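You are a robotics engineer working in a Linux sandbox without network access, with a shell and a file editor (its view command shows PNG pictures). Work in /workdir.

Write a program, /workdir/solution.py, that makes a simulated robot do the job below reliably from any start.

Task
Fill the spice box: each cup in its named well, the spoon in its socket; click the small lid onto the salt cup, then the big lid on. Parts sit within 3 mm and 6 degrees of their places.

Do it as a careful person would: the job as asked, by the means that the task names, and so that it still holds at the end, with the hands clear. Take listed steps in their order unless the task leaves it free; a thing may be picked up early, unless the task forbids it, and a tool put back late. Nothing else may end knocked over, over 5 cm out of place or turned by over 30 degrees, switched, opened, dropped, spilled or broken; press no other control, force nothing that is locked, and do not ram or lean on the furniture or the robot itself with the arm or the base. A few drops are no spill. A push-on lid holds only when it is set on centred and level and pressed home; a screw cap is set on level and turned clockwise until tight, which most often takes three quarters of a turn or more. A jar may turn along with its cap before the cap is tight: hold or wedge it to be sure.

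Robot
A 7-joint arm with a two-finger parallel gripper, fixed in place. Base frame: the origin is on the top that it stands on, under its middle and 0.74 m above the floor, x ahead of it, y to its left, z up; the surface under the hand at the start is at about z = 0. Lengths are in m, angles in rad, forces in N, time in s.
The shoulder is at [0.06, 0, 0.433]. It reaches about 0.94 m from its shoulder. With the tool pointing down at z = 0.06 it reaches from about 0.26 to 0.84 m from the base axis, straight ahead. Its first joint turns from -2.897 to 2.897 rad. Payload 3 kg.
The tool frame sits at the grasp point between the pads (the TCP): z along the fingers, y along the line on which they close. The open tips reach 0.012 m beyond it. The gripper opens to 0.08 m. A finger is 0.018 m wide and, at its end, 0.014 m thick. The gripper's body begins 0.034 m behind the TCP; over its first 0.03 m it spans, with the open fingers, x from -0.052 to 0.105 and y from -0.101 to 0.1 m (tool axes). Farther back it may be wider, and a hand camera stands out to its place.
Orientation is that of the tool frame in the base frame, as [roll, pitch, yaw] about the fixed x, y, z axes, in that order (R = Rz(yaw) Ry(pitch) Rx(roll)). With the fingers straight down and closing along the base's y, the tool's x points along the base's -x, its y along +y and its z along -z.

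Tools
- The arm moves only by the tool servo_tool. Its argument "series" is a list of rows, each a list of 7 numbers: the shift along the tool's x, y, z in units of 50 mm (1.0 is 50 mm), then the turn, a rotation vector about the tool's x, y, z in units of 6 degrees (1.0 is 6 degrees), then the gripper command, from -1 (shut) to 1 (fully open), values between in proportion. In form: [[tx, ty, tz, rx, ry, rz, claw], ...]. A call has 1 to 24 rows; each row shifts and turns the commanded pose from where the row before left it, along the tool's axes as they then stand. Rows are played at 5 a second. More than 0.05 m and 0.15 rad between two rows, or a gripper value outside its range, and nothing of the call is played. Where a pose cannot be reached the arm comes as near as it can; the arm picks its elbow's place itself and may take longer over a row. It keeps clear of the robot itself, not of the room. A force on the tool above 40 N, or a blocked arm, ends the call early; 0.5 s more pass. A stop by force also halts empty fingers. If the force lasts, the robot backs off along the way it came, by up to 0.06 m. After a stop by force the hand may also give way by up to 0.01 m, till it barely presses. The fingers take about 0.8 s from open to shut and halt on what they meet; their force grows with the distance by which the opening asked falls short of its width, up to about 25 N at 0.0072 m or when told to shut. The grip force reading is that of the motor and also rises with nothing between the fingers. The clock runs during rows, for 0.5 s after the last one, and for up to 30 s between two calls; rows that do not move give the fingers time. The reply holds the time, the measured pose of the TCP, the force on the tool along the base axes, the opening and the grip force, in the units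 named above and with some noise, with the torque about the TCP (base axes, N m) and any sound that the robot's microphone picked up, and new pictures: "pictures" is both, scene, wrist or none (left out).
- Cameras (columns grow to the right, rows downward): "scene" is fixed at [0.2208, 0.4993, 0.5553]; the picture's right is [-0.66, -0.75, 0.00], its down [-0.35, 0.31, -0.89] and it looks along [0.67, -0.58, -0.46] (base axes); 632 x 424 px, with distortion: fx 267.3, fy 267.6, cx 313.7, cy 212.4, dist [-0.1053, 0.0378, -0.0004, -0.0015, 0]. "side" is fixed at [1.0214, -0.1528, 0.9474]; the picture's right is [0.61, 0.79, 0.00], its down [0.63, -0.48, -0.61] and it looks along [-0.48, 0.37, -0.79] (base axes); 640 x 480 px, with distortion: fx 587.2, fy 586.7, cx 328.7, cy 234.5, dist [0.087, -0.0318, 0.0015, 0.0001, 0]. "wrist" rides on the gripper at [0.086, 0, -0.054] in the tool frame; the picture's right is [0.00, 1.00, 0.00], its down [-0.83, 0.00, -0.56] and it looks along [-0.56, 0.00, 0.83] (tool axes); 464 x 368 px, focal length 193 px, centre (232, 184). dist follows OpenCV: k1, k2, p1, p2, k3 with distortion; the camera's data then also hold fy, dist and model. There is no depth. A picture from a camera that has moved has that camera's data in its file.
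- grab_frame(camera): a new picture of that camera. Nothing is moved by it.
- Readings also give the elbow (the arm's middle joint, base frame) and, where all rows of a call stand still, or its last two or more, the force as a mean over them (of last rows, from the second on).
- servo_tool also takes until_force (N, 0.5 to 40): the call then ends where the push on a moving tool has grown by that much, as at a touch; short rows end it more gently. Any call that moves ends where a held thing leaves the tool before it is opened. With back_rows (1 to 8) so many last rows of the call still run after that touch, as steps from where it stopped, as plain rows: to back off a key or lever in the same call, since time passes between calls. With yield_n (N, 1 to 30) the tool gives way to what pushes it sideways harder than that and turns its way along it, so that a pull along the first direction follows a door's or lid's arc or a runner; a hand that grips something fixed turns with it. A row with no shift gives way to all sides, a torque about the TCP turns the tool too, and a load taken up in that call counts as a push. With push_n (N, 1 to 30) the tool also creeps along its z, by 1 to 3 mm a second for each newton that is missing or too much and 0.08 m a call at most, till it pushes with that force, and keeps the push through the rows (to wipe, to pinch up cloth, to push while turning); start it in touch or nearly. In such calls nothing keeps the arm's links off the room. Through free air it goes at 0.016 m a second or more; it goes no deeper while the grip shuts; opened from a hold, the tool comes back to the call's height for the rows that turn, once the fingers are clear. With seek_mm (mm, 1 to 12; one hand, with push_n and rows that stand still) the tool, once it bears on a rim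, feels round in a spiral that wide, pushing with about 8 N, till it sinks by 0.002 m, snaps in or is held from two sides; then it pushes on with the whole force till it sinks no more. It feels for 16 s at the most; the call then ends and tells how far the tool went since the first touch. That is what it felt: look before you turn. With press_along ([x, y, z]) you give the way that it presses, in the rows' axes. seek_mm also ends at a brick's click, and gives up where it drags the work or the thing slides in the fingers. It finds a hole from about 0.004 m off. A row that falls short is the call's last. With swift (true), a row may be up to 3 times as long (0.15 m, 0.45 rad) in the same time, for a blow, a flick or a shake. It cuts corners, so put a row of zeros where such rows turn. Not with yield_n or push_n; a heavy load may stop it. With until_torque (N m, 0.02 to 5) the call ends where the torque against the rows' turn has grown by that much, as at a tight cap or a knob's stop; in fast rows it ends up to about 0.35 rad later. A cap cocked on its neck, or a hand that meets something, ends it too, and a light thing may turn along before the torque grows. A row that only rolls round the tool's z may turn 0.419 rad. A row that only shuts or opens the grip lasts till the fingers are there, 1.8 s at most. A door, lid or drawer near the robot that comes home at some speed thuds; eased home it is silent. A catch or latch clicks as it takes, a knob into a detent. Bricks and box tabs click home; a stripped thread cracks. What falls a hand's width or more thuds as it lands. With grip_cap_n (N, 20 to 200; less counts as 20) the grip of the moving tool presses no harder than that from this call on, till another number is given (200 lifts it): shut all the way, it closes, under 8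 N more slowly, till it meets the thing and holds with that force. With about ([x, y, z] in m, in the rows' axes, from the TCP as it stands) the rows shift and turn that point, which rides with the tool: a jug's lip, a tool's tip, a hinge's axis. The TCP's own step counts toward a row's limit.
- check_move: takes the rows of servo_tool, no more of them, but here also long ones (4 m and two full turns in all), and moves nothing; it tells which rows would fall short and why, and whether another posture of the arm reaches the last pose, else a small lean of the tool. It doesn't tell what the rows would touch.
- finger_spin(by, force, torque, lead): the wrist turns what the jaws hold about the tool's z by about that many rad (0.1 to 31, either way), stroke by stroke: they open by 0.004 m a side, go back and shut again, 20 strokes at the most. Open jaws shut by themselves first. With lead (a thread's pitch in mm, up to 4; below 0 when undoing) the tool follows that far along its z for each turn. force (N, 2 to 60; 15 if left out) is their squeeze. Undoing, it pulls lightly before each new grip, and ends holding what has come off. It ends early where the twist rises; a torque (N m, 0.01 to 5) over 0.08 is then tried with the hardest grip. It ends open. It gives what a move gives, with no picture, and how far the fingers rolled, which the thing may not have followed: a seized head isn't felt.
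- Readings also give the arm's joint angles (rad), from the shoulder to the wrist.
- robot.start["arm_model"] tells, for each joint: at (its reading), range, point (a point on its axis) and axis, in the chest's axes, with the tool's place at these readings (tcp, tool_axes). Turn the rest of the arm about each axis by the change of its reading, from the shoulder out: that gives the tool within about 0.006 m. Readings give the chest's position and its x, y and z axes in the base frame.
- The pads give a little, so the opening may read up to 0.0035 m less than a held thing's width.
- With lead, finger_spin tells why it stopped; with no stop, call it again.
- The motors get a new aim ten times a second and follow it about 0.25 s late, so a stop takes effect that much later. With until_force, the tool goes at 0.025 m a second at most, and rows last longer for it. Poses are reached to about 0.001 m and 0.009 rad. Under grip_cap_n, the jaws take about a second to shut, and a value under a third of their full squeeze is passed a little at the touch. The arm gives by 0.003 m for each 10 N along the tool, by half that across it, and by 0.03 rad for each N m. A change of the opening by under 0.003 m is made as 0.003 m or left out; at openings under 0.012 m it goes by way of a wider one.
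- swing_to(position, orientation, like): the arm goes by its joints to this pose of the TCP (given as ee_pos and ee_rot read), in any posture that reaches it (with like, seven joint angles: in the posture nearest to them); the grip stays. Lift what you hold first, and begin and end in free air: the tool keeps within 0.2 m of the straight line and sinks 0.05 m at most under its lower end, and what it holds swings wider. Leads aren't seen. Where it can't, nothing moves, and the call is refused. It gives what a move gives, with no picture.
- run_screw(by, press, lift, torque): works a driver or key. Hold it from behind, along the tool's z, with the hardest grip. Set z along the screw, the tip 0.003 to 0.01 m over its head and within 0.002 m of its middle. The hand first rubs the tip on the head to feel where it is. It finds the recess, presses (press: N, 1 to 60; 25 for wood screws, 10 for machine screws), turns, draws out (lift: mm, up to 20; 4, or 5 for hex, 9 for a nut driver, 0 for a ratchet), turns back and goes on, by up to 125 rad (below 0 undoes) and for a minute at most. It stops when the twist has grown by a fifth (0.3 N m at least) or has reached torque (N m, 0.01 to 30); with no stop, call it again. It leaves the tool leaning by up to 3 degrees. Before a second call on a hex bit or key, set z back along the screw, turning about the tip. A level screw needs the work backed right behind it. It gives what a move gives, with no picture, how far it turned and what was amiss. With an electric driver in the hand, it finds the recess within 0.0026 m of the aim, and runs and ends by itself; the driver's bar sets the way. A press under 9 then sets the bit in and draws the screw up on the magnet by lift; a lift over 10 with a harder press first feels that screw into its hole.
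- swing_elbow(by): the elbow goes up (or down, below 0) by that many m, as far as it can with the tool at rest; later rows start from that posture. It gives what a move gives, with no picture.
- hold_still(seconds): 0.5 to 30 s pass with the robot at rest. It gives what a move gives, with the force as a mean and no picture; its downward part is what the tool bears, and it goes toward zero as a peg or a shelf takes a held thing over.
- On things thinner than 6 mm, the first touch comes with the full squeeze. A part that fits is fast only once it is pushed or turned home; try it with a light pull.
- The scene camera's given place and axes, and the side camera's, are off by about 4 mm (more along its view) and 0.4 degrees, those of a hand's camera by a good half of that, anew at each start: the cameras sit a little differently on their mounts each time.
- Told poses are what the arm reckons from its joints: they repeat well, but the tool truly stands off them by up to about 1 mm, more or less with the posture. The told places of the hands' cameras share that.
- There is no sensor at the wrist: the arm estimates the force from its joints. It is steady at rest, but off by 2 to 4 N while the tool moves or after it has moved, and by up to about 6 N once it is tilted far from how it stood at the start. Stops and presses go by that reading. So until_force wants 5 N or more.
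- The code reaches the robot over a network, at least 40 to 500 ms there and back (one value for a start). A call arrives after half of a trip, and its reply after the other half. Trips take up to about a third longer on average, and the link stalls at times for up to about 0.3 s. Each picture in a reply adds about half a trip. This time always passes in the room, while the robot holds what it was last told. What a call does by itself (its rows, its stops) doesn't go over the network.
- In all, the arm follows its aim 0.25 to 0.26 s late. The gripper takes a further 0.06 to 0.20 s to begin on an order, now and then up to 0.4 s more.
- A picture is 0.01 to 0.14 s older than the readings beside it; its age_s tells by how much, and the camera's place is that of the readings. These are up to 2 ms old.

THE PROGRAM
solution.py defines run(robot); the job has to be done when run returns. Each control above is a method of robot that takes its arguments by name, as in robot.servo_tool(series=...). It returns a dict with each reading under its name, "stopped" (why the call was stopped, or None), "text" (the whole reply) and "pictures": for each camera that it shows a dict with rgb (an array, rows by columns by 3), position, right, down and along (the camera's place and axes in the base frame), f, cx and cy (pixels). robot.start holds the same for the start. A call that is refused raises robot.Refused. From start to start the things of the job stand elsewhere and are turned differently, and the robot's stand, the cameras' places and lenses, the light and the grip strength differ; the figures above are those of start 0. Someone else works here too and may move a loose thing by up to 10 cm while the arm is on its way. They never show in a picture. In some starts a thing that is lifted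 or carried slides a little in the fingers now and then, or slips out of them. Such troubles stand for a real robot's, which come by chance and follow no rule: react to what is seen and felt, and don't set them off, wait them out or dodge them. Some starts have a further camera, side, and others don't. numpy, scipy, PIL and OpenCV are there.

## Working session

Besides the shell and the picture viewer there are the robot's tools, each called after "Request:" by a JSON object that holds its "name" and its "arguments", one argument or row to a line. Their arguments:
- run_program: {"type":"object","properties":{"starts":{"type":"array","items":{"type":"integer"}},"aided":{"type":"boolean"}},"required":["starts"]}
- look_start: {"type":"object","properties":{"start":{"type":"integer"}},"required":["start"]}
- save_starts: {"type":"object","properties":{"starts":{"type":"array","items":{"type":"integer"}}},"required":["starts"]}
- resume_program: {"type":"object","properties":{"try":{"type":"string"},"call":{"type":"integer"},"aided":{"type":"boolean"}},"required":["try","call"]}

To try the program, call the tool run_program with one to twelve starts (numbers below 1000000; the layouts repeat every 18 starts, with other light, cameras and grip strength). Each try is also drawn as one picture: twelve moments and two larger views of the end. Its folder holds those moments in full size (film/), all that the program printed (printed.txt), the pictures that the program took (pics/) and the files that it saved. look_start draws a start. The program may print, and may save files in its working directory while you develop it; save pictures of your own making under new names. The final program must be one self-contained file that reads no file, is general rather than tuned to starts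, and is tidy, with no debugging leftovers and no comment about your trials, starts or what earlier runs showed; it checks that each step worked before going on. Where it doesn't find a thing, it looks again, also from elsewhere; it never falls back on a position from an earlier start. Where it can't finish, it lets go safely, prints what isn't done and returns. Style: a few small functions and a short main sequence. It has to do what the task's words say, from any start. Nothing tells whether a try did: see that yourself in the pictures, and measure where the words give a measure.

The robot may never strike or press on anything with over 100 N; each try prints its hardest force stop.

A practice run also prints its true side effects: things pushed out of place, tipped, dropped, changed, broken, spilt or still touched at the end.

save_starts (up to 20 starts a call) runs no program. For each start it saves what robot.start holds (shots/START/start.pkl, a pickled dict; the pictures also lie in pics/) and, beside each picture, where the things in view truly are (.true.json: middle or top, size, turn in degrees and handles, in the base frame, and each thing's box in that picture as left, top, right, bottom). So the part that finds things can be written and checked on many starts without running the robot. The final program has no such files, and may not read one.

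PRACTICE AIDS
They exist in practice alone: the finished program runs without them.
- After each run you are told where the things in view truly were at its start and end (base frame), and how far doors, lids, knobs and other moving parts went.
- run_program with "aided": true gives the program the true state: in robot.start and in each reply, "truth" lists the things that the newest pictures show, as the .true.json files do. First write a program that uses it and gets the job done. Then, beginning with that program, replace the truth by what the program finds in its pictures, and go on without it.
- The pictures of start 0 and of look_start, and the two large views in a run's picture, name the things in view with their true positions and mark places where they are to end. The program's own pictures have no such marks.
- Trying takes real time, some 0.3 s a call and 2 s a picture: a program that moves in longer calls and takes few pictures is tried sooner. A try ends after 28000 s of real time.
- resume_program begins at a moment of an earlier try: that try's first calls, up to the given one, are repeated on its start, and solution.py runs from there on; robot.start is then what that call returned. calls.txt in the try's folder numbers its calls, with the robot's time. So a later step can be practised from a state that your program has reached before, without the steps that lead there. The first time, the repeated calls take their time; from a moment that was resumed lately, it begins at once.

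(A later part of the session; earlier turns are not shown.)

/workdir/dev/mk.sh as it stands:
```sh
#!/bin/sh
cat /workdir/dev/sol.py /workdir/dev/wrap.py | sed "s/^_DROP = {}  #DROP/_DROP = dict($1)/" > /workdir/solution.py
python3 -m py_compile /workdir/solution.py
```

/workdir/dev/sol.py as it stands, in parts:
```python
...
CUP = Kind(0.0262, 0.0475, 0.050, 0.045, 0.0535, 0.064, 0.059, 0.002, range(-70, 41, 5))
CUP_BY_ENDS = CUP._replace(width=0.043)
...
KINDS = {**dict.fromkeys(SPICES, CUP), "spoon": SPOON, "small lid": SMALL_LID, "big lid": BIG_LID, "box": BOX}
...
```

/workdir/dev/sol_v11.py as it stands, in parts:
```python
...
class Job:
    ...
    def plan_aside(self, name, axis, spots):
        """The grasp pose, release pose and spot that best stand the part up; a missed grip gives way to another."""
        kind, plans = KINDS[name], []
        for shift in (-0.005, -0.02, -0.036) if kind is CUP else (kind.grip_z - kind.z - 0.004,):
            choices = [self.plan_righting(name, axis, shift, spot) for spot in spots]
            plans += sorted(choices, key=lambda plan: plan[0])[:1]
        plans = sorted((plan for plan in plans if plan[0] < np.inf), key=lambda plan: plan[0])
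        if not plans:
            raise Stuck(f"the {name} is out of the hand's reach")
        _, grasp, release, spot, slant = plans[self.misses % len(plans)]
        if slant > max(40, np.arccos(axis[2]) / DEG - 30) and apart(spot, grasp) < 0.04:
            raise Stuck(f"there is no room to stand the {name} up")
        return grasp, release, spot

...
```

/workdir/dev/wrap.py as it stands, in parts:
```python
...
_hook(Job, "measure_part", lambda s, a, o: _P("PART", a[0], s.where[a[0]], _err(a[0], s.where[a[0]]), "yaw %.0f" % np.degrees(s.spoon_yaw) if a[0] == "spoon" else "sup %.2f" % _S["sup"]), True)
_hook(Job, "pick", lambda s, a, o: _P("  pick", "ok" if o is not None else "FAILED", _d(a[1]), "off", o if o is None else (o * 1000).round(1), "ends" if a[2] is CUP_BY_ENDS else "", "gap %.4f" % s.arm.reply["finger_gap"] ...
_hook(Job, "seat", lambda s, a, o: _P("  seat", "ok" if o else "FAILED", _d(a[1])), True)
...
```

```bash
cd /workdir/dev; sed -n 800,1125p sol.py; cat res.py; cat body5006.txt
```

```text
    def obstacles(self, name, also_placed=()):
        """The tray, box, spoon holder and other parts as upright tubes: middle, inner and outer radius, top."""
        tubes = [(SHOULDER, -1, 2.0, TRAY_RIM if name in SPICES else TRAY_FLOOR)]
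        tubes.append((self.where["box"], BOX.radius - 0.001, BOX.radius + 0.002, BOX.top))
        tubes.append((self.where["spoon"], -1, SPOON.radius, SPOON.z))
        for other, kind in KINDS.items():
            if other not in (name, "box"):
                centre = self.place_of(other) if other in (*self.placed, *also_placed) else self.where[other]
                tubes.append((centre, -1, kind.radius + 0.001, kind.top + centre[2] - kind.z))
        return tubes

    def plan(self, name, goal):
        """The cost, grasp pose and release pose that bring the standing part's ring to goal."""
        kind, obstacles = KINDS[name], self.obstacles(name)
        from_headings = to_headings = self.box_yaw + HEADINGS
        if kind is SPOON:
            from_headings = self.spoon_yaw + np.array([0, np.pi])
            to_headings = self.box_yaw + self.angles[name] + np.array([-0.5, 0.5]) * np.pi
        plans = []
        for tilt in np.array(kind.tilts) * DEG:
            above = (kind.grip_z - kind.z + 0.006 * abs(tilt)) * UPRIGHT
            put_cost, release = best_pose(goal + above, to_headings, [tilt], kind.width, obstacles, 0.04)
            twist = release[3] - bearing(release) + self.misses % 3
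            point = self.where[name] + above
            pick_cost, grasp = best_pose(point, from_headings, [tilt], kind.opening, obstacles, 0.012, twist)
            plans.append((pick_cost + put_cost, grasp, release))
        return min(plans, key=lambda plan: plan[0])

    def goal_of(self, name):
        """Where the part's ring is let go; the spoon slides down the last of its socket by itself."""
        return self.place_of(name) + [0, 0, 0.015 * (name == "spoon")]

    def can_wait(self, name):
        """Whether the hand still gets to the cup's well once all the others are filled."""
        obstacles, tilts = self.obstacles(name, SPICES), np.arange(-20, 11, 5) * DEG
        return best_pose(self.place_of(name), self.box_yaw + HEADINGS, tilts, CUP.width, obstacles, 0.04)[0] < np.inf

    def urgency(self, name):
        """Fallen cups come first and those that cannot wait, then the easiest and nearest, which clear the way."""
        if name in self.lost or name not in SPICES:
            return np.inf
        effort = min(self.plan(name, self.goal_of(name))[0], 10) + 20 * apart(self.where[name], self.where["box"])
        return 10 * (not self.can_wait(name)) - effort

    def free_spots(self, name):
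        """The spots that parts like this were taken from and that nothing else has come near."""
        room, others = KINDS[name].radius + 0.008, self.obstacles(name)[1:]
        spots = [spot for spot, kind in self.vacant if kind is KINDS[name]]
        return [spot for spot in spots if all(apart(spot, centre) - radius > room for centre, _, radius, _ in others)]

    def plan_righting(self, name, axis, shift, spot):
        """The cost, grasp pose, release pose, spot and slant left for a grip that far along the axis from the ring.

        A cup rocks upright from a small slant by itself; an upturned one is laid on its side first.
        """
        kind, obstacles, tilts = KINDS[name], self.obstacles(name), np.array(KINDS[name].tilts) * DEG
        point = self.where[name] + shift * axis + 0.005 * UPRIGHT
        picks, grasps = rate_poses(point, HEADINGS, tilts, kind.opening, obstacles, 0.012, 0.3 + self.misses % 3)
        height = max(kind.z + shift + 0.005, 0.033)
        puts, releases = rate_poses(at(spot, height), HEADINGS, tilts, kind.width, obstacles, 0.04)
        skews = abs(polar(1.0, grasps[:, 3] + np.pi / 2) @ axis)
        in_hand = grasps[:, 4] + np.arctan2(polar(1.0, grasps[:, 3]) @ axis, axis[2])
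        clears_palm = (shift + CUP_LENGTH / 2) * np.cos(in_hand) > -0.002
        picks += np.where((skews < 0.3) & clears_palm, 15 * skews + 100 * max(-shift * axis[2], 0), np.inf)
        slants = np.arccos(np.cos(in_hand[:, None] - releases[:, 4])) / DEG
        costs = picks[:, None] + puts + np.interp(slants, [0, 25, 37, 40, 115, 120], [0, 1.5, 5, 25, 28, 50])
        pick, put = np.unravel_index(costs.argmin(), costs.shape)
        return costs.min() + 5 * abs(apart(spot, SHOULDER) - 0.5), grasps[pick], releases[put], spot, slants[pick, put]

    def plan_by_ends(self, name, axis, height, spot):
        """The same for a grip on a lying cup's rim and foot, that high over its middle; it is laid down as it is."""
        obstacles, middle = self.obstacles(name), self.where[name] - CUP_BY_ENDS.width / 2 * axis
        across = np.arctan2(axis[1], axis[0]) + np.array([-0.5, 0.5]) * np.pi
        pick, grasp = best_pose(middle + height * UPRIGHT, across, [0.0], CUP.opening, obstacles, 0.012)
        point = at(spot, TRAY_FLOOR + CUP.radius + height)
        put, release = best_pose(point, HEADINGS, [0.0], CUP.opening, obstacles, 0.04, np.pi / 2)
        return 27 + 100 * height + pick + put + 5 * abs(apart(spot, SHOULDER) - 0.5), grasp, release, spot, 90

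    def plan_aside(self, name, axis, spots):
        """The grasp pose, release pose and spot that best stand the part up; a missed grip gives way to another."""
        kind = KINDS[name]
        shifts = (-0.005, -0.012, -0.02, -0.028, -0.035) if kind is CUP else (kind.grip_z - kind.z - 0.004,)
        grips = [partial(self.plan_righting, name, axis, shift) for shift in shifts]
        if abs(axis[2]) < 0.45:
            grips += [partial(self.plan_by_ends, name, axis, height) for height in (0.02, 0.027, 0.031)]
        plans = [min(map(grip, spots), key=lambda plan: plan[0]) for grip in grips if spots]
        plans = sorted((plan for plan in plans if plan[0] < np.inf), key=lambda plan: plan[0])
        if not plans:
            raise Stuck(f"the {name} is out of the hand's reach")
        _, grasp, release, spot, slant = plans[self.misses % len(plans)]
        if slant > max(40, np.arccos(axis[2]) / DEG - 30) and apart(spot, grasp) < 0.04:
            raise Stuck(f"there is no room to stand the {name} up")
        return grasp, release, spot

    def route(self, name):
        """The plan to the part's place or, if no one grip suits both ends, to a free spot on the way."""
        cost, grasp, release = self.plan(name, self.goal_of(name))
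        if cost < np.inf:
            return grasp, release, None
        spots = [spot for spot in self.free_spots(name) if name in SPICES and apart(spot, self.where[name]) > 0.03]
        return self.plan_aside(name, UPRIGHT, spots)

    # ------------------------------------------------------------ handling

    def measure_part(self, name):
        """Update the part's place from a close view with the hand turned as it will grasp."""
        kind = KINDS[name]
        if kind is SPOON:
            self.find(name, unwind(self.arm.pose[3], self.where[name]), 0.0)
            ahead = self.arm.pose[3]
            view = self.arm.look_at(at(self.where[name], 0.048) + polar(0.035, ahead), ahead, 0.0, 0.12)
            self.where[name], self.spoon_yaw = spoon_bowl(view, self.where[name])
            return
        try:
            grasp = self.route(name)[0]
        except Stuck:
            self.find(name, bearing(self.where[name]) + 90 * DEG, 0.0)
            grasp = self.route(name)[0]
        view = self.find(name, *grasp[3:])
        self.where[name], _ = fit_part(view, kind, self.where[name], [0.005, 0.005, 0.0001])

    def draw_nearer(self, name):
        """Drag the big lid towards the base with the fingertips until its knob is in easy reach."""
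        arm = self.arm
        for _ in range(8):
            self.find(name, bearing(self.where[name]), 0.0)
            radius, ahead = apart(self.where[name], SHOULDER), bearing(self.where[name])
            if radius < EASY_REACH:
                return
            point = at(SHOULDER, 0.04) + polar(min(radius - 0.045, 0.83), ahead)
            touch = np.array([*point, ahead + 178 * DEG, -35 * DEG])
            arm.claw = -1.0
            arm.travel(touch + 0.035 * UP)
            if arm.probe(touch - 0.012 * UP, 7, step=0.0025):
                press = arm.pose + (arm.measured()[0][2] - arm.pose[2] - 0.006) * UP
                arm.move(press, press - level(0.04, ahead), step=0.021)
            arm.rise()
            self.where[name] = self.where[name] - polar(0.03, ahead)

    def pick(self, name, grasp, kind):
        """Take the part and lift it.  Returns the way from the TCP to its ring (ahead, left, up), or None."""
        arm = self.arm
        approach = max(0.09 - grasp[2], 0.04) * UP
        if reach_margin((grasp + approach)[None])[0] < 0.01:
            approach[:3] = -rotation(grasp).apply(approach[:3])
        arm.claw = kind.opening / 0.04 - 1
        arm.travel(grasp + approach)
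        if not arm.probe(grasp, 6) or arm.pose[2] < grasp[2] + 0.003:
            arm.grip(0.0)
        self.misses = 0 if arm.holds(kind) else self.misses + 1
        if self.misses:
            arm.grip(kind.opening)
            arm.move(grasp + approach)
            return None
        gap = self.where[name] - arm.measured()[0]
        arm.load, self.rest = kind, off_stand(grasp, kind.radius + 0.02)
        arm.move(grasp + 0.008 * UP, self.rest + 0.008 * UP, self.rest + 0.012 * UP, self.rest + approach, step=0.015)
        return np.array([gap @ polar(1.0, grasp[3]), 0.0, gap[2]])

    def set_down(self, pose):
        """Stand the held part on what lies under pose, and let go."""
        opening = self.arm.load.opening
        self.arm.travel(pose + 0.04 * UP)
        self.arm.probe(pose - 0.016 * UP, 6)
        self.arm.grip(opening)
        self.arm.rise()

    def poke(self, kind, aim):
        """Lower the held part at aim; True if it went home."""
        arm = self.arm
        if not arm.probe(aim + 0.02 * UP, 7):
            lag = at(arm.pose[:3] - arm.measured()[0], 0.0)
            arm.probe(aim + np.append(lag, [0, 0]) - 0.006 * UP * (kind is not SPOON), 6)
        short = arm.measured()[0][2] - aim[2]
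        if kind.knob and (short < 0.013 or arm.clicked):
            arm.probe(arm.pose - 0.016 * UP, 24)
        return arm.clicked if kind.knob else short < 0.006

    def seat(self, name, release, offset, attempt):
        """Carry the held part to its place and feel round for the way in; True once it is let go there."""
        arm, kind = self.arm, KINDS[name]

        def home():
            return np.array([*self.goal_of(name) - Rotation.from_euler("z", release[3]).apply(offset), *release[3:]])

        hover = max(0.035, 0.105 - home()[2]) * UP
        arm.travel(home() + hover)
        if kind is not BIG_LID and not self.refit_box(arm.look()):
            self.measure_box(*release[3:])
            arm.travel(home() + hover)
        arm.clicked = False
        for step in (0, *range(1 + attempt % 3 * 5, 6 + attempt % 3 * 5)):
            if self.poke(kind, home() + level(0.0011 * np.sqrt(step), release[3] + 2.4 * step - 2.1)):
                arm.grip(kind.release)
                arm.rise()
                return True
            arm.move(arm.pose + max(home()[2] + 0.022 - arm.pose[2], 0.005) * UP, step=0.01)
        return False

    def seen_in_place(self, name, heading):
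        """Whether a new, slanting view shows the part sitting in its place."""
        kind = KINDS[name]
        view = self.arm.look_at(self.place_of(name), heading, 0.0, 0.2)
        if kind is not BIG_LID and not self.refit_box(view):
            return False
        place = self.place_of(name)
        if kind is SPOON:
            return has_brass(view, place)
        centre, support = fit_part(view, kind, place, [0.002, 0.002, 0.0003])
        return support > 0.6 and apart(centre, place) < (0.006 if kind is BIG_LID else 0.003)

    def in_place(self, name):
        """Whether the part is seen in its place; glare can hide it from one side."""
        return any(self.seen_in_place(name, heading) for heading in self.arm.pose[3] + np.array([0, 90, 180]) * DEG)

    def bring(self, name, attempt):
        """Take the standing part to its place, or on its way there; True once it is in its place."""
        if name == "big lid":
            self.draw_nearer(name)
            self.measure_box(*self.route(name)[1][3:])
        self.measure_part(name)
        grasp, release, spot = self.route(name)
        self.vacant.append((off_stand(self.where[name], KINDS[name].radius + 0.02), KINDS[name]))
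        offset = self.pick(name, grasp, KINDS[name])
        if offset is None:
            return False
        if spot is None and self.seat(name, release, offset, attempt):
            if not self.in_place(name):
                raise Lost(self.place_of(name))
            return True
        self.set_down(self.rest if spot is None else release)
        self.where[name] = self.vacant[-1][0] if spot is None else spot
        return False

    def rescue(self, name):
        """Find a part that has got away and stand it on the tray or table again; True if it fell into its place."""
        kind = KINDS[name]
        if kind is not BIG_LID and apart(self.lost[name], self.where["box"]) < 0.2:
            self.measure_box(self.arm.pose[3], 0.0)
        if kind is SPOON:
            del self.lost[name]
            return self.in_place(name)
        centre, axis = self.locate(name, self.lost[name])
        self.where[name] = self.lost[name] = centre
        upright = axis[2] > 0.995
        if upright and np.linalg.norm(centre - self.place_of(name)) < 0.004 and (kind is CUP or self.arm.clicked):
            return True
        if upright and abs(centre[2] - kind.z) < 0.006 and apart(centre, self.where["box"]) > BOX.radius:
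            del self.lost[name]
            return False
        grasp, release, spot = self.plan_aside(name, UPRIGHT if upright else axis, self.free_spots(name))
        by_ends = abs(polar(1.0, grasp[3] + np.pi / 2) @ axis) > 0.8
        if self.pick(name, grasp, CUP_BY_ENDS if by_ends else kind) is not None:
            self.set_down(release)
            self.where[name] = self.lost[name] = spot
        return False

    def attempt(self, name, count):
        """One go at a part, which is put back if the arm gets stuck with it; True once it is in its place."""
        try:
            if self.arm.twisted():
                self.arm.straighten()
            return self.rescue(name) if name in self.lost else self.bring(name, count)
        finally:
            if self.arm.load:
                self.set_down(self.rest)

    def deliver(self, *names):
        """Bring these parts to their places, starting over whenever a step does not work.

        A part that gives trouble again and again waits until the others are out of its way.
        """
        tries, self.arm.clicked = dict.fromkeys(names, 0), False
        while tries:
            name = min(tries, key=lambda name: (tries[name] // 5, -self.urgency(name)))
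            tries[name] += 1
            try:
                if self.attempt(name, tries[name] - 1):
                    self.placed.append(name)
                    del tries[name]
            except Lost as loss:
                self.lost[name] = loss.args[0]
            except Stuck:
                if self.arm.load or tries[name] > 15:
                    raise
                tries[name] += -tries[name] % 5
            if tries.get(name, 0) >= 20:
                raise Stuck(f"the {name} does not go into its place")

    def stand_clear(self):
        """Lower what is still held onto whatever lies under it, and lift the hand away."""
        arm = self.arm
        with suppress(Lost):
            if arm.load:
                arm.probe(arm.pose + (0.02 - arm.pose[2]) * UP, 6)
                arm.grip(arm.load.opening)
        arm.move(within_reach(arm.pose + max(0.2 - arm.pose[2], 0) * UP))


def run(robot):
    job = Job(robot)
    try:
        job.survey()
        job.deliver(*SPICES)
        for name in ("spoon", "small lid", "big lid"):
            job.deliver(name)
    except (Stuck, robot.Refused) as trouble:
        left = [name for name in KINDS if name != "box" and name not in job.placed]
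        print(f"Stopped: {trouble}. Not in place: {', '.join(left)}.")
    job.stand_clear()
import sys, pickle
# res.py RUN START CALL BODYFILE : build solution.py that resumes with the job state of that call
run,s,call,body=int(sys.argv[1]),int(sys.argv[2]),int(sys.argv[3]),open(sys.argv[4]).read()
L=pickle.load(open(f'/workdir/runs/{run:03d}_start{s}/log.pkl','rb'))
e=[e for e in L if e['n']<=call and 'where' in e][-1]
st=dict(where={k:list(map(float,v)) for k,v in e['where'].items()},yaw=float(e['yaw']),angles={k:float(v) for k,v in e['angles'].items()},placed=e['placed'],mount=list(map(float,e['mount'])))
names=list(L[0]['pictures'])
src=open('sol.py').read()+open('wrap.py').read().replace("_DROP = {}  #DROP","_DROP = dict(%s)"%(sys.argv[5] if len(sys.argv)>5 else ""))+f'''
def _run(robot):
    st={st!r}
    robot.start=dict(robot.start,pictures=dict.fromkeys({names!r}))
    job=Job(robot); _S["job"]=job; arm=job.arm
    job.where={{k:np.array(v) for k,v in st["where"].items()}}; job.box_yaw=st["yaw"]; job.angles=st["angles"]; job.placed=st["placed"]; arm.mount=np.array(st["mount"])
'''+''.join('    '+l+'\n' for l in body.splitlines())
src=src.replace('_RNG = np.random.default_rng(int(robot.start["pictures"]["wrist"]["rgb"].sum()))','_RNG = np.random.default_rng(%s)'%(sys.argv[6] if len(sys.argv)>6 else 0))
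open('/workdir/solution.py','w').write(src)
job.bench = job.where["box"]
job.vacant = [(job.where[n], CUP) for n in job.placed]
arm.claw = 0.5
name = "fennel"
for want in (0, 90, 45, -60):
    if want:
        # lay the cup on its side in its well, turned by that angle from the radius
        out = job.box_yaw + job.angles[name]
        job.placed.remove(name); job.where[name] = job.place_of(name)
        g, r, spot = job.plan_aside(name, UPRIGHT, job.free_spots(name))
        job.pick(name, g, CUP); job.set_down(r); job.where[name] = spot
        job.measure_part(name); b = bearing(job.where[name])
        job.pick(name, np.array([*at(job.where[name], 0.04), b + 0.3, 30 * DEG]), CUP)
        job.set_down(np.array([*at(job.where[name], 0.036), b + 0.3, -55 * DEG]))
        c, ax = job.locate(name, job.where[name]); job.where[name] = c
        _, g, r, spot, _ = job.plan_by_ends(name, ax, 0.028, spot)
        job.pick(name, g, CUP_BY_ENDS)
        h = unwind(out + np.pi + want * DEG + g[3] - np.arctan2(ax[1], ax[0]), job.place_of(name))
        if abs(h - bearing(job.place_of(name)) - 45 * DEG) > 140 * DEG: h = unwind(h + np.pi, job.place_of(name))
        arm.travel(np.array([*at(job.place_of(name), 0.11), h, 0.0])); arm.probe(np.array([*at(job.place_of(name), 0.069), h, 0.0]), 6); arm.grip(0.06); arm.rise()
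        _P("=== laid", want)
    job.lost[name] = job.place_of(name)
    job.deliver(name); job.lost.pop(name, None)
```

```bash
cd /workdir/dev; cp sol.py sol_v12_endgrip.py; cp sol_v11.py sol.py
python3 - <<'E'
s=open('sol.py').read()
old='''        kind, plans = KINDS[name], []
        for shift in (-0.005, -0.02, -0.036) if kind is CUP else (kind.grip_z - kind.z - 0.004,):
'''
new='''        kind, plans = KINDS[name], []
        for shift in (-0.005, -0.012, -0.02, -0.028, -0.035) if kind is CUP else (kind.grip_z - kind.z - 0.004,):
'''
assert old in s
open('sol.py','w').write(s.replace(old,new))
w=open('wrap.py').read()
w=w.replace(''', "ends" if a[2] is CUP_BY_ENDS else ""''','')
open('wrap.py','w').write(w)
E
diff sol_v11.py sol.py; awk 'length>120' sol.py | wc -l; cp sol.py sol_v12.py; cat ev.sh chk.py order.sh odd.sh; ./mk.sh ""; ls ../runs | tail -5
```

```text
870c870
<         for shift in (-0.005, -0.02, -0.036) if kind is CUP else (kind.grip_z - kind.z - 0.004,):
---
>         for shift in (-0.005, -0.012, -0.02, -0.028, -0.035) if kind is CUP else (kind.grip_z - kind.z - 0.004,):
0
#!/bin/bash
for r in "$@"; do ./odd.sh $r 120 | grep -E "==|FAILED|STUCK|SEARCH|STRAY|Trace|thud" | grep -v "SEARCH fennel" | awk '/^==/{printf "\n%s:",$2; next}{printf " [%s %s%s]",$2,$3,($2=="STRAY"? " "$(NF-2)"/"$NF:"")}'; done; echo
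# each part's last seen true place against its place in the box (as the box stood in the same picture)
from common import *
import sys
G={'salt cup':(0,0,.028),'turmeric cup':(.0667,0,.028),'mustard cup':(.0667,60,.028),'lentils cup':(.0667,120,.028),'fennel cup':(.0667,180,.028),'chilli cup':(.0667,240,.028),'cumin cup':(.0667,300,.028),'spice spoon':(.0857,90,.034),'small lid':(0,0,.053),'big lid':(0,0,.068)}
n=0; worst=[]
for r in sys.argv[1:]:
  for d in sorted(glob.glob(f'/workdir/runs/{r}_*/log.pkl')):
    L=[e for e in pickle.load(open(d,'rb')) if 'truth' in e]; n+=1
    before=[e for e in L if e['tag'].startswith('measure_box')][-1]['truth']; out={}
    for k,(o,a,z) in G.items():
        T=L[-1]['truth'] if k=='big lid' else before; b=T['spice box']; a=np.radians(a+b['yaw'])
        out[k]=np.linalg.norm(np.array(T[k]['centre'])-[b['centre'][0]+o*np.cos(a),b['centre'][1]+o*np.sin(a),z])*1000
    k=max(out,key=out.get); worst.append((round(out[k],1),k,d.split('/')[-2]))
print(n,[(float(a),b,c) for a,b,c in sorted(worst)[::-1][:5]])
#!/bin/bash
for r in "$@"; do grep -h SURVEY /workdir/runs/${r}_*/dbg.txt; done | python -c "
import sys,ast
for l in sys.stdin:
    d=ast.literal_eval(l[l.index('{'):]); t=d['turmeric']
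    print(tuple(round(((d[k]-t)%360)/30) for k in ('mustard','lentils','fennel','chilli','cumin','spoon')))
" | sort | uniq -c
#!/bin/bash
# odd.sh RUN : unusual lines of each start
for d in /workdir/runs/$1_start*; do echo "== $(basename $d) $(cat $d/printed.txt | head -c 300)"; grep -E "FAILED|MOVED|STOP|SEARCH|SETDOWN|miss|STRAY|STUCK|STRAIGHT|ASIDE|RESCUED|FORCED|fullbox|Trace|Error|heard.*thud" $d/dbg.txt | cut -c1-${2:-150}; done
041_start5011
041_start5012
042_start5006
043_start5006
044_start5006
```

```bash
cd /workdir/dev; ./mk.sh "cup=0.2, tmax=2500"; grep -n "^_DROP" ../solution.py
```

```text
1103:_DROP = dict(cup=0.2, tmax=2500)
```

Request:
{"name": "run_program", "arguments": {
  "starts": [400,401,402,403,404,405,406,407,408,409,410,411],
  "aided": true
}}

```text
start 400: the program ran to its end; ended at 1039 s after 433 calls; force stops 24, the hardest at 64 N; side effects: none; picture: runs/045_start400/film.png
truly, at the start (base frame, m): spice box middle [0.244, 0.29, 0.027], turned 87.0 degrees; salt cup middle [0.359, -0.106, 0.026], turned 87.0 degrees; turmeric cup middle [0.273, 0.069, 0.026], turned 87.0 degrees; mustard cup middle [0.354, -0.191, 0.026], turned 87.0 degrees; lentils cup middle [0.268, -0.015, 0.026], turned 87.0 degrees; fennel cup middle [0.258, -0.185, 0.026], turned 87.0 degrees; chilli cup middle [0.263, -0.1, 0.026], turned 87.0 degrees; cumin cup middle [0.364, -0.021, 0.026], turned 87.0 degrees; spice spoon middle [0.324, 0.117, 0.032], turned 87.0 degrees; small lid middle [0.371, 0.064, 0.015], turned 87.0 degrees; big lid middle [0.301, 0.581, 0.024], turned 64.0 degrees; blue tray middle [0.314, -0.048, 0.014], turned 87.0 degrees
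truly, at the end (base frame, m): spice box middle [0.244, 0.29, 0.027], turned 87.0 degrees; salt cup middle [0.245, 0.29, 0.028], turned 162.0 degrees; turmeric cup middle [0.247, 0.356, 0.028], turned 142.0 degrees; mustard cup middle [0.344, -0.189, 0.026], turned -39.0 degrees; lentils cup middle [0.184, 0.259, 0.028], turned 148.0 degrees; fennel cup middle [0.24, 0.222, 0.028], turned -176.0 degrees; chilli cup middle [0.301, 0.253, 0.028], turned -106.0 degrees; cumin cup middle [0.303, 0.321, 0.028], turned 144.0 degrees; spice spoon middle [0.324, 0.117, 0.032], turned 87.0 degrees; small lid middle [0.371, 0.064, 0.015], turned 87.0 degrees; big lid middle [0.301, 0.581, 0.024], turned 64.0 degrees
Stopped: the arm does not get to its pose. Not in place: mustard, spoon, small lid, big lid.

start 401: the program ran to its end; ended at 440 s after 223 calls; force stops 0; side effects: none; picture: runs/045_start401/film.png
truly, at the start (base frame, m): spice box middle [0.254, 0.505, 0.027], turned 95.0 degrees; salt cup middle [0.363, 0.11, 0.026], turned 90.0 degrees; turmeric cup middle [0.267, 0.28, 0.026], turned 90.0 degrees; mustard cup middle [0.363, 0.025, 0.026], turned 90.0 degrees; lentils cup middle [0.267, 0.195, 0.026], turned 90.0 degrees; fennel cup middle [0.267, 0.025, 0.026], turned 90.0 degrees; chilli cup middle [0.267, 0.11, 0.026], turned 90.0 degrees; cumin cup middle [0.363, 0.195, 0.026], turned 90.0 degrees; spice spoon middle [0.315, 0.33, 0.032], turned 90.0 degrees; small lid middle [0.365, 0.28, 0.015], turned 90.0 degrees; big lid middle [0.285, 0.781, 0.024], turned 93.0 degrees; blue tray middle [0.315, 0.165, 0.014], turned 90.0 degrees
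truly, at the end (base frame, m): spice box middle [0.256, 0.505, 0.027], turned 95.0 degrees; salt cup middle [0.257, 0.504, 0.028], turned 131.0 degrees; turmeric cup middle [0.251, 0.571, 0.028], turned 109.0 degrees; mustard cup middle [0.196, 0.533, 0.028], turned 160.0 degrees; lentils cup middle [0.2, 0.466, 0.028], turned 112.0 degrees; fennel cup middle [0.261, 0.438, 0.028], turned 169.0 degrees; chilli cup middle [0.317, 0.475, 0.028], turned 170.0 degrees; cumin cup middle [0.311, 0.542, 0.028], turned 128.0 degrees; spice spoon middle [0.171, 0.498, 0.034], turned 93.0 degrees; small lid middle [0.257, 0.504, 0.053], turned 114.0 degrees; big lid middle [0.256, 0.505, 0.068], turned -63.0 degrees; blue tray middle [0.316, 0.165, 0.014], turned 90.0 degrees

start 402: the program ran to its end; ended at 932 s after 325 calls; force stops 0; side effects: none; picture: runs/045_start402/film.png
truly, at the start (base frame, m): spice box middle [0.548, 0.282, 0.027], turned 50.0 degrees; salt cup middle [0.334, -0.037, 0.026], turned 45.0 degrees; turmeric cup middle [0.387, 0.151, 0.026], turned 45.0 degrees; mustard cup middle [0.274, -0.098, 0.026], turned 45.0 degrees; lentils cup middle [0.327, 0.091, 0.026], turned 45.0 degrees; fennel cup middle [0.206, -0.03, 0.026], turned 45.0 degrees; chilli cup middle [0.267, 0.03, 0.026], turned 45.0 degrees; cumin cup middle [0.395, 0.023, 0.026], turned 45.0 degrees; spice spoon middle [0.456, 0.152, 0.032], turned 45.0 degrees; small lid middle [0.456, 0.081, 0.015], turned 45.0 degrees; big lid middle [0.782, 0.448, 0.024], turned 36.0 degrees; blue tray middle [0.339, 0.035, 0.014], turned 45.0 degrees
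truly, at the end (base frame, m): spice box middle [0.547, 0.283, 0.027], turned 50.0 degrees; salt cup middle [0.547, 0.283, 0.028], turned 52.0 degrees; turmeric cup middle [0.589, 0.335, 0.028], turned 50.0 degrees; mustard cup middle [0.524, 0.345, 0.028], turned 75.0 degrees; lentils cup middle [0.48, 0.294, 0.028], turned 60.0 degrees; fennel cup middle [0.504, 0.231, 0.028], turned -54.0 degrees; chilli cup middle [0.57, 0.219, 0.028], turned 110.0 degrees; cumin cup middle [0.613, 0.272, 0.028], turned 65.0 degrees; spice spoon middle [0.48, 0.337, 0.034], turned 51.0 degrees; small lid middle [0.547, 0.283, 0.053], turned 65.0 degrees; big lid middle [0.547, 0.283, 0.068], turned -129.0 degrees; blue tray middle [0.34, 0.035, 0.014], turned 45.0 degrees

start 403: the program ran to its end; ended at 1166 s after 402 calls; force stops 0; side effects: none; picture: runs/045_start403/film.png
truly, at the start (base frame, m): spice box middle [0.505, -0.258, 0.027], turned -1.0 degrees; salt cup middle [0.093, -0.358, 0.026], turned -2.0 degrees; turmeric cup middle [0.267, -0.269, 0.026], turned -2.0 degrees; mustard cup middle [0.009, -0.355, 0.026], turned -2.0 degrees; lentils cup middle [0.182, -0.266, 0.026], turned -2.0 degrees; fennel cup middle [0.013, -0.259, 0.026], turned -2.0 degrees; chilli cup middle [0.097, -0.262, 0.026], turned -2.0 degrees; cumin cup middle [0.178, -0.362, 0.026], turned -2.0 degrees; spice spoon middle [0.315, -0.319, 0.032], turned -2.0 degrees; small lid middle [0.263, -0.367, 0.015], turned -2.0 degrees; big lid middle [0.77, -0.271, 0.024], turned -9.0 degrees
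truly, at the end (base frame, m): spice box middle [0.505, -0.259, 0.027], turned -1.0 degrees; salt cup middle [0.504, -0.259, 0.028], turned 52.0 degrees; turmeric cup middle [0.572, -0.26, 0.028], turned -9.0 degrees; mustard cup middle [0.539, -0.202, 0.028], turned 105.0 degrees; lentils cup middle [0.472, -0.2, 0.028], turned 64.0 degrees; fennel cup middle [0.438, -0.258, 0.028], turned 79.0 degrees; chilli cup middle [0.471, -0.316, 0.028], turned 42.0 degrees; cumin cup middle [0.537, -0.317, 0.028], turned -22.0 degrees; spice spoon middle [0.507, -0.173, 0.034], turned -1.0 degrees; small lid middle [0.504, -0.259, 0.053], turned 28.0 degrees; big lid middle [0.505, -0.259, 0.068], turned -19.0 degrees; blue tray middle [0.151, -0.313, 0.014], turned -3.0 degrees

start 404: the program ran to its end; ended at 785 s after 293 calls; force stops 0; side effects: none; picture: runs/045_start404/film.png
truly, at the start (base frame, m): spice box middle [0.563, 0.141, 0.027], turned 41.0 degrees; salt cup middle [0.334, -0.179, 0.026], turned 45.0 degrees; turmeric cup middle [0.387, 0.009, 0.026], turned 45.0 degrees; mustard cup middle [0.274, -0.239, 0.026], turned 45.0 degrees; lentils cup middle [0.327, -0.051, 0.026], turned 45.0 degrees; fennel cup middle [0.206, -0.171, 0.026], turned 45.0 degrees; chilli cup middle [0.267, -0.111, 0.026], turned 45.0 degrees; cumin cup middle [0.395, -0.119, 0.026], turned 45.0 degrees; spice spoon middle [0.456, 0.011, 0.032], turned 45.0 degrees; small lid middle [0.456, -0.06, 0.015], turned 45.0 degrees; big lid middle [0.73, 0.324, 0.024], turned 47.0 degrees
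truly, at the end (base frame, m): spice box middle [0.561, 0.141, 0.027], turned 42.0 degrees; salt cup middle [0.562, 0.141, 0.028], turned 96.0 degrees; turmeric cup middle [0.611, 0.185, 0.028], turned 51.0 degrees; mustard cup middle [0.547, 0.206, 0.028], turned 37.0 degrees; lentils cup middle [0.497, 0.162, 0.028], turned 75.0 degrees; fennel cup middle [0.512, 0.097, 0.028], turned 95.0 degrees; chilli cup middle [0.574, 0.075, 0.028], turned 115.0 degrees; cumin cup middle [0.624, 0.121, 0.028], turned 162.0 degrees; spice spoon middle [0.504, 0.205, 0.034], turned 42.0 degrees; small lid middle [0.562, 0.141, 0.053], turned 71.0 degrees; big lid middle [0.561, 0.141, 0.068], turned 37.0 degrees; blue tray middle [0.34, -0.106, 0.014], turned 45.0 degrees

start 405: the program ran to its end; ended at 1173 s after 429 calls; force stops 0; side effects: none; picture: runs/045_start405/film.png
truly, at the start (base frame, m): spice box middle [0.541, 0.243, 0.027], turned 51.0 degrees; salt cup middle [0.312, -0.117, 0.026], turned 39.0 degrees; turmeric cup middle [0.385, 0.064, 0.026], turned 39.0 degrees; mustard cup middle [0.245, -0.17, 0.026], turned 39.0 degrees; lentils cup middle [0.318, 0.011, 0.026], turned 39.0 degrees; fennel cup middle [0.185, -0.095, 0.026], turned 39.0 degrees; chilli cup middle [0.252, -0.042, 0.026], turned 39.0 degrees; cumin cup middle [0.378, -0.064, 0.026], turned 39.0 degrees; spice spoon middle [0.454, 0.058, 0.032], turned 39.0 degrees; small lid middle [0.446, -0.013, 0.015], turned 39.0 degrees; big lid middle [0.728, 0.422, 0.024], turned 45.0 degrees
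truly, at the end (base frame, m): spice box middle [0.54, 0.243, 0.027], turned 50.0 degrees; salt cup middle [0.54, 0.242, 0.028], turned 88.0 degrees; turmeric cup middle [0.582, 0.294, 0.028], turned 58.0 degrees; mustard cup middle [0.517, 0.306, 0.028], turned 116.0 degrees; lentils cup middle [0.474, 0.253, 0.028], turned 71.0 degrees; fennel cup middle [0.497, 0.191, 0.028], turned 112.0 degrees; chilli cup middle [0.563, 0.181, 0.028], turned 129.0 degrees; cumin cup middle [0.606, 0.231, 0.028], turned 56.0 degrees; spice spoon middle [0.473, 0.298, 0.034], turned 51.0 degrees; small lid middle [0.54, 0.242, 0.053], turned 69.0 degrees; big lid middle [0.54, 0.243, 0.068], turned 40.0 degrees; blue tray middle [0.326, -0.046, 0.014], turned 38.0 degrees

start 406: the program ran to its end; ended at 497 s after 223 calls; force stops 0; side effects: none; picture: runs/045_start406/film.png
truly, at the start (base frame, m): spice box middle [0.557, 0.141, 0.027], turned 46.0 degrees; salt cup middle [0.334, -0.179, 0.026], turned 45.0 degrees; turmeric cup middle [0.387, 0.009, 0.026], turned 45.0 degrees; mustard cup middle [0.274, -0.239, 0.026], turned 45.0 degrees; lentils cup middle [0.327, -0.051, 0.026], turned 45.0 degrees; fennel cup middle [0.207, -0.171, 0.026], turned 45.0 degrees; chilli cup middle [0.267, -0.111, 0.026], turned 45.0 degrees; cumin cup middle [0.395, -0.119, 0.026], turned 45.0 degrees; spice spoon middle [0.456, 0.011, 0.032], turned 45.0 degrees; small lid middle [0.456, -0.06, 0.015], turned 45.0 degrees; big lid middle [0.795, 0.31, 0.024], turned 26.0 degrees
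truly, at the end (base frame, m): spice box middle [0.556, 0.14, 0.027], turned 46.0 degrees; salt cup middle [0.556, 0.141, 0.028], turned 95.0 degrees; turmeric cup middle [0.602, 0.189, 0.028], turned 65.0 degrees; mustard cup middle [0.537, 0.205, 0.028], turned 115.0 degrees; lentils cup middle [0.49, 0.157, 0.028], turned 73.0 degrees; fennel cup middle [0.509, 0.091, 0.028], turned 94.0 degrees; chilli cup middle [0.575, 0.076, 0.028], turned 117.0 degrees; cumin cup middle [0.621, 0.125, 0.028], turned 82.0 degrees; spice spoon middle [0.494, 0.2, 0.034], turned 47.0 degrees; small lid middle [0.556, 0.141, 0.053], turned 70.0 degrees; big lid middle [0.556, 0.14, 0.068], turned 31.0 degrees; blue tray middle [0.339, -0.106, 0.014], turned 45.0 degrees

start 407: the program ran to its end; ended at 823 s after 285 calls; force stops 0; side effects: none; picture: runs/045_start407/film.png
truly, at the start (base frame, m): spice box middle [0.523, 0.313, 0.027], turned 49.0 degrees; salt cup middle [0.334, -0.037, 0.026], turned 45.0 degrees; turmeric cup middle [0.387, 0.151, 0.026], turned 45.0 degrees; mustard cup middle [0.274, -0.098, 0.026], turned 45.0 degrees; lentils cup middle [0.327, 0.091, 0.026], turned 45.0 degrees; fennel cup middle [0.206, -0.03, 0.026], turned 45.0 degrees; chilli cup middle [0.267, 0.03, 0.026], turned 45.0 degrees; cumin cup middle [0.395, 0.023, 0.026], turned 45.0 degrees; spice spoon middle [0.456, 0.152, 0.032], turned 45.0 degrees; small lid middle [0.456, 0.081, 0.015], turned 45.0 degrees; big lid middle [0.734, 0.476, 0.024], turned 46.0 degrees; blue tray middle [0.339, 0.035, 0.014], turned 45.0 degrees
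truly, at the end (base frame, m): spice box middle [0.523, 0.313, 0.027], turned 49.0 degrees; salt cup middle [0.522, 0.313, 0.028], turned 83.0 degrees; turmeric cup middle [0.567, 0.363, 0.028], turned 54.0 degrees; mustard cup middle [0.502, 0.377, 0.028], turned 54.0 degrees; lentils cup middle [0.457, 0.326, 0.028], turned 79.0 degrees; fennel cup middle [0.479, 0.262, 0.028], turned -66.0 degrees; chilli cup middle [0.544, 0.249, 0.028], turned 130.0 degrees; cumin cup middle [0.588, 0.3, 0.028], turned 70.0 degrees; spice spoon middle [0.458, 0.37, 0.034], turned 48.0 degrees; small lid middle [0.522, 0.313, 0.053], turned 69.0 degrees; big lid middle [0.523, 0.313, 0.068], turned -108.0 degrees; blue tray middle [0.34, 0.035, 0.014], turned 45.0 degrees

start 408: the program ran to its end; ended at 480 s after 197 calls; force stops 1, the hardest at 40 N; side effects: none; picture: runs/045_start408/film.png
truly, at the start (base frame, m): spice box middle [0.316, 0.278, 0.027], turned -159.0 degrees; salt cup middle [0.724, 0.356, 0.026], turned 174.0 degrees; turmeric cup middle [0.545, 0.277, 0.026], turned 174.0 degrees; mustard cup middle [0.808, 0.347, 0.026], turned 174.0 degrees; lentils cup middle [0.629, 0.269, 0.026], turned 174.0 degrees; fennel cup middle [0.799, 0.252, 0.026], turned 174.0 degrees; chilli cup middle [0.714, 0.26, 0.026], turned 174.0 degrees; cumin cup middle [0.639, 0.364, 0.026], turned 174.0 degrees; spice spoon middle [0.5, 0.33, 0.032], turned 174.0 degrees; small lid middle [0.555, 0.375, 0.015], turned 174.0 degrees; big lid middle [0.023, 0.31, 0.024], turned 173.0 degrees; blue tray middle [0.664, 0.313, 0.014], turned 174.0 degrees
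truly, at the end (base frame, m): spice box middle [0.317, 0.279, 0.027], turned -158.0 degrees; salt cup middle [0.316, 0.278, 0.028], turned 134.0 degrees; turmeric cup middle [0.254, 0.254, 0.028], turned -160.0 degrees; mustard cup middle [0.307, 0.212, 0.028], turned 55.0 degrees; lentils cup middle [0.369, 0.237, 0.028], turned 158.0 degrees; fennel cup middle [0.379, 0.303, 0.028], turned -161.0 degrees; chilli cup middle [0.327, 0.345, 0.028], turned -154.0 degrees; cumin cup middle [0.264, 0.32, 0.028], turned -161.0 degrees; spice spoon middle [0.349, 0.199, 0.034], turned -158.0 degrees; small lid middle [0.316, 0.278, 0.053], turned -175.0 degrees; big lid middle [0.317, 0.279, 0.068], turned -1.0 degrees; blue tray middle [0.664, 0.313, 0.014], turned 174.0 degrees

start 409: the program ran to its end; ended at 633 s after 261 calls; force stops 0; side effects: none; picture: runs/045_start409/film.png
truly, at the start (base frame, m): spice box middle [0.334, 0.306, 0.027], turned -176.0 degrees; salt cup middle [0.72, 0.372, 0.026], turned -175.0 degrees; turmeric cup middle [0.559, 0.262, 0.026], turned -175.0 degrees; mustard cup middle [0.804, 0.38, 0.026], turned -175.0 degrees; lentils cup middle [0.644, 0.269, 0.026], turned -175.0 degrees; fennel cup middle [0.813, 0.285, 0.026], turned -175.0 degrees; chilli cup middle [0.728, 0.277, 0.026], turned -175.0 degrees; cumin cup middle [0.635, 0.365, 0.026], turned -175.0 degrees; spice spoon middle [0.505, 0.305, 0.032], turned -175.0 degrees; small lid middle [0.55, 0.359, 0.015], turned -175.0 degrees; big lid middle [0.06, 0.293, 0.024], turned 173.0 degrees; blue tray middle [0.669, 0.32, 0.014], turned -175.0 degrees
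truly, at the end (base frame, m): spice box middle [0.321, 0.375, 0.027], turned -177.0 degrees; salt cup middle [0.32, 0.375, 0.028], turned -150.0 degrees; turmeric cup middle [0.253, 0.37, 0.028], turned -140.0 degrees; mustard cup middle [0.291, 0.314, 0.028], turned 46.0 degrees; lentils cup middle [0.358, 0.318, 0.028], turned -155.0 degrees; fennel cup middle [0.387, 0.378, 0.028], turned 180.0 degrees; chilli cup middle [0.35, 0.435, 0.028], turned -134.0 degrees; cumin cup middle [0.283, 0.431, 0.028], turned -134.0 degrees; spice spoon middle [0.326, 0.289, 0.034], turned -177.0 degrees; small lid middle [0.32, 0.375, 0.053], turned -155.0 degrees; big lid middle [0.321, 0.375, 0.068], turned -11.0 degrees; blue tray middle [0.669, 0.32, 0.014], turned -175.0 degrees

start 410: the program ran to its end; ended at 558 s after 250 calls; force stops 0; side effects: none; picture: runs/045_start410/film.png
truly, at the start (base frame, m): spice box middle [0.558, -0.258, 0.027], turned -3.0 degrees; salt cup middle [0.183, -0.306, 0.026], turned -3.0 degrees; turmeric cup middle [0.358, -0.22, 0.026], turned -3.0 degrees; mustard cup middle [0.098, -0.301, 0.026], turned -3.0 degrees; lentils cup middle [0.273, -0.215, 0.026], turned -3.0 degrees; fennel cup middle [0.103, -0.206, 0.026], turned -3.0 degrees; chilli cup middle [0.188, -0.21, 0.026], turned -3.0 degrees; cumin cup middle [0.267, -0.311, 0.026], turned -3.0 degrees; spice spoon middle [0.405, -0.271, 0.032], turned -3.0 degrees; small lid middle [0.352, -0.318, 0.015], turned -3.0 degrees; big lid middle [0.852, -0.262, 0.024], turned 6.0 degrees; blue tray middle [0.24, -0.261, 0.014], turned -3.0 degrees
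truly, at the end (base frame, m): spice box middle [0.556, -0.258, 0.027], turned -3.0 degrees; salt cup middle [0.556, -0.258, 0.028], turned 37.0 degrees; turmeric cup middle [0.623, -0.261, 0.028], turned -139.0 degrees; mustard cup middle [0.592, -0.202, 0.028], turned 57.0 degrees; lentils cup middle [0.525, -0.198, 0.028], turned 18.0 degrees; fennel cup middle [0.489, -0.255, 0.028], turned 46.0 degrees; chilli cup middle [0.52, -0.313, 0.028], turned 82.0 degrees; cumin cup middle [0.587, -0.317, 0.028], turned 22.0 degrees; spice spoon middle [0.56, -0.172, 0.034], turned -3.0 degrees; small lid middle [0.556, -0.258, 0.053], turned 17.0 degrees; big lid middle [0.556, -0.258, 0.068], turned 12.0 degrees; blue tray middle [0.24, -0.262, 0.014], turned -3.0 degrees

start 411: the program ran to its end; ended at 397 s after 225 calls; force stops 0; side effects: none; picture: runs/045_start411/film.png
truly, at the start (base frame, m): spice box middle [0.26, 0.492, 0.027], turned 91.0 degrees; salt cup middle [0.363, 0.11, 0.026], turned 90.0 degrees; turmeric cup middle [0.267, 0.28, 0.026], turned 90.0 degrees; mustard cup middle [0.363, 0.025, 0.026], turned 90.0 degrees; lentils cup middle [0.267, 0.195, 0.026], turned 90.0 degrees; fennel cup middle [0.267, 0.025, 0.026], turned 90.0 degrees; chilli cup middle [0.267, 0.11, 0.026], turned 90.0 degrees; cumin cup middle [0.363, 0.195, 0.026], turned 90.0 degrees; spice spoon middle [0.315, 0.33, 0.032], turned 90.0 degrees; small lid middle [0.365, 0.28, 0.015], turned 90.0 degrees; big lid middle [0.289, 0.76, 0.024], turned 106.0 degrees; blue tray middle [0.315, 0.165, 0.014], turned 90.0 degrees
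truly, at the end (base frame, m): spice box middle [0.26, 0.491, 0.027], turned 91.0 degrees; salt cup middle [0.26, 0.491, 0.028], turned 140.0 degrees; turmeric cup middle [0.259, 0.558, 0.028], turned 104.0 degrees; mustard cup middle [0.202, 0.523, 0.028], turned 160.0 degrees; lentils cup middle [0.203, 0.456, 0.028], turned 115.0 degrees; fennel cup middle [0.262, 0.423, 0.028], turned 166.0 degrees; chilli cup middle [0.318, 0.459, 0.028], turned 170.0 degrees; cumin cup middle [0.317, 0.526, 0.028], turned 134.0 degrees; spice spoon middle [0.175, 0.489, 0.034], turned 91.0 degrees; small lid middle [0.26, 0.491, 0.053], turned 114.0 degrees; big lid middle [0.26, 0.491, 0.068], turned 100.0 degrees; blue tray middle [0.315, 0.165, 0.014], turned 90.0 degrees
```

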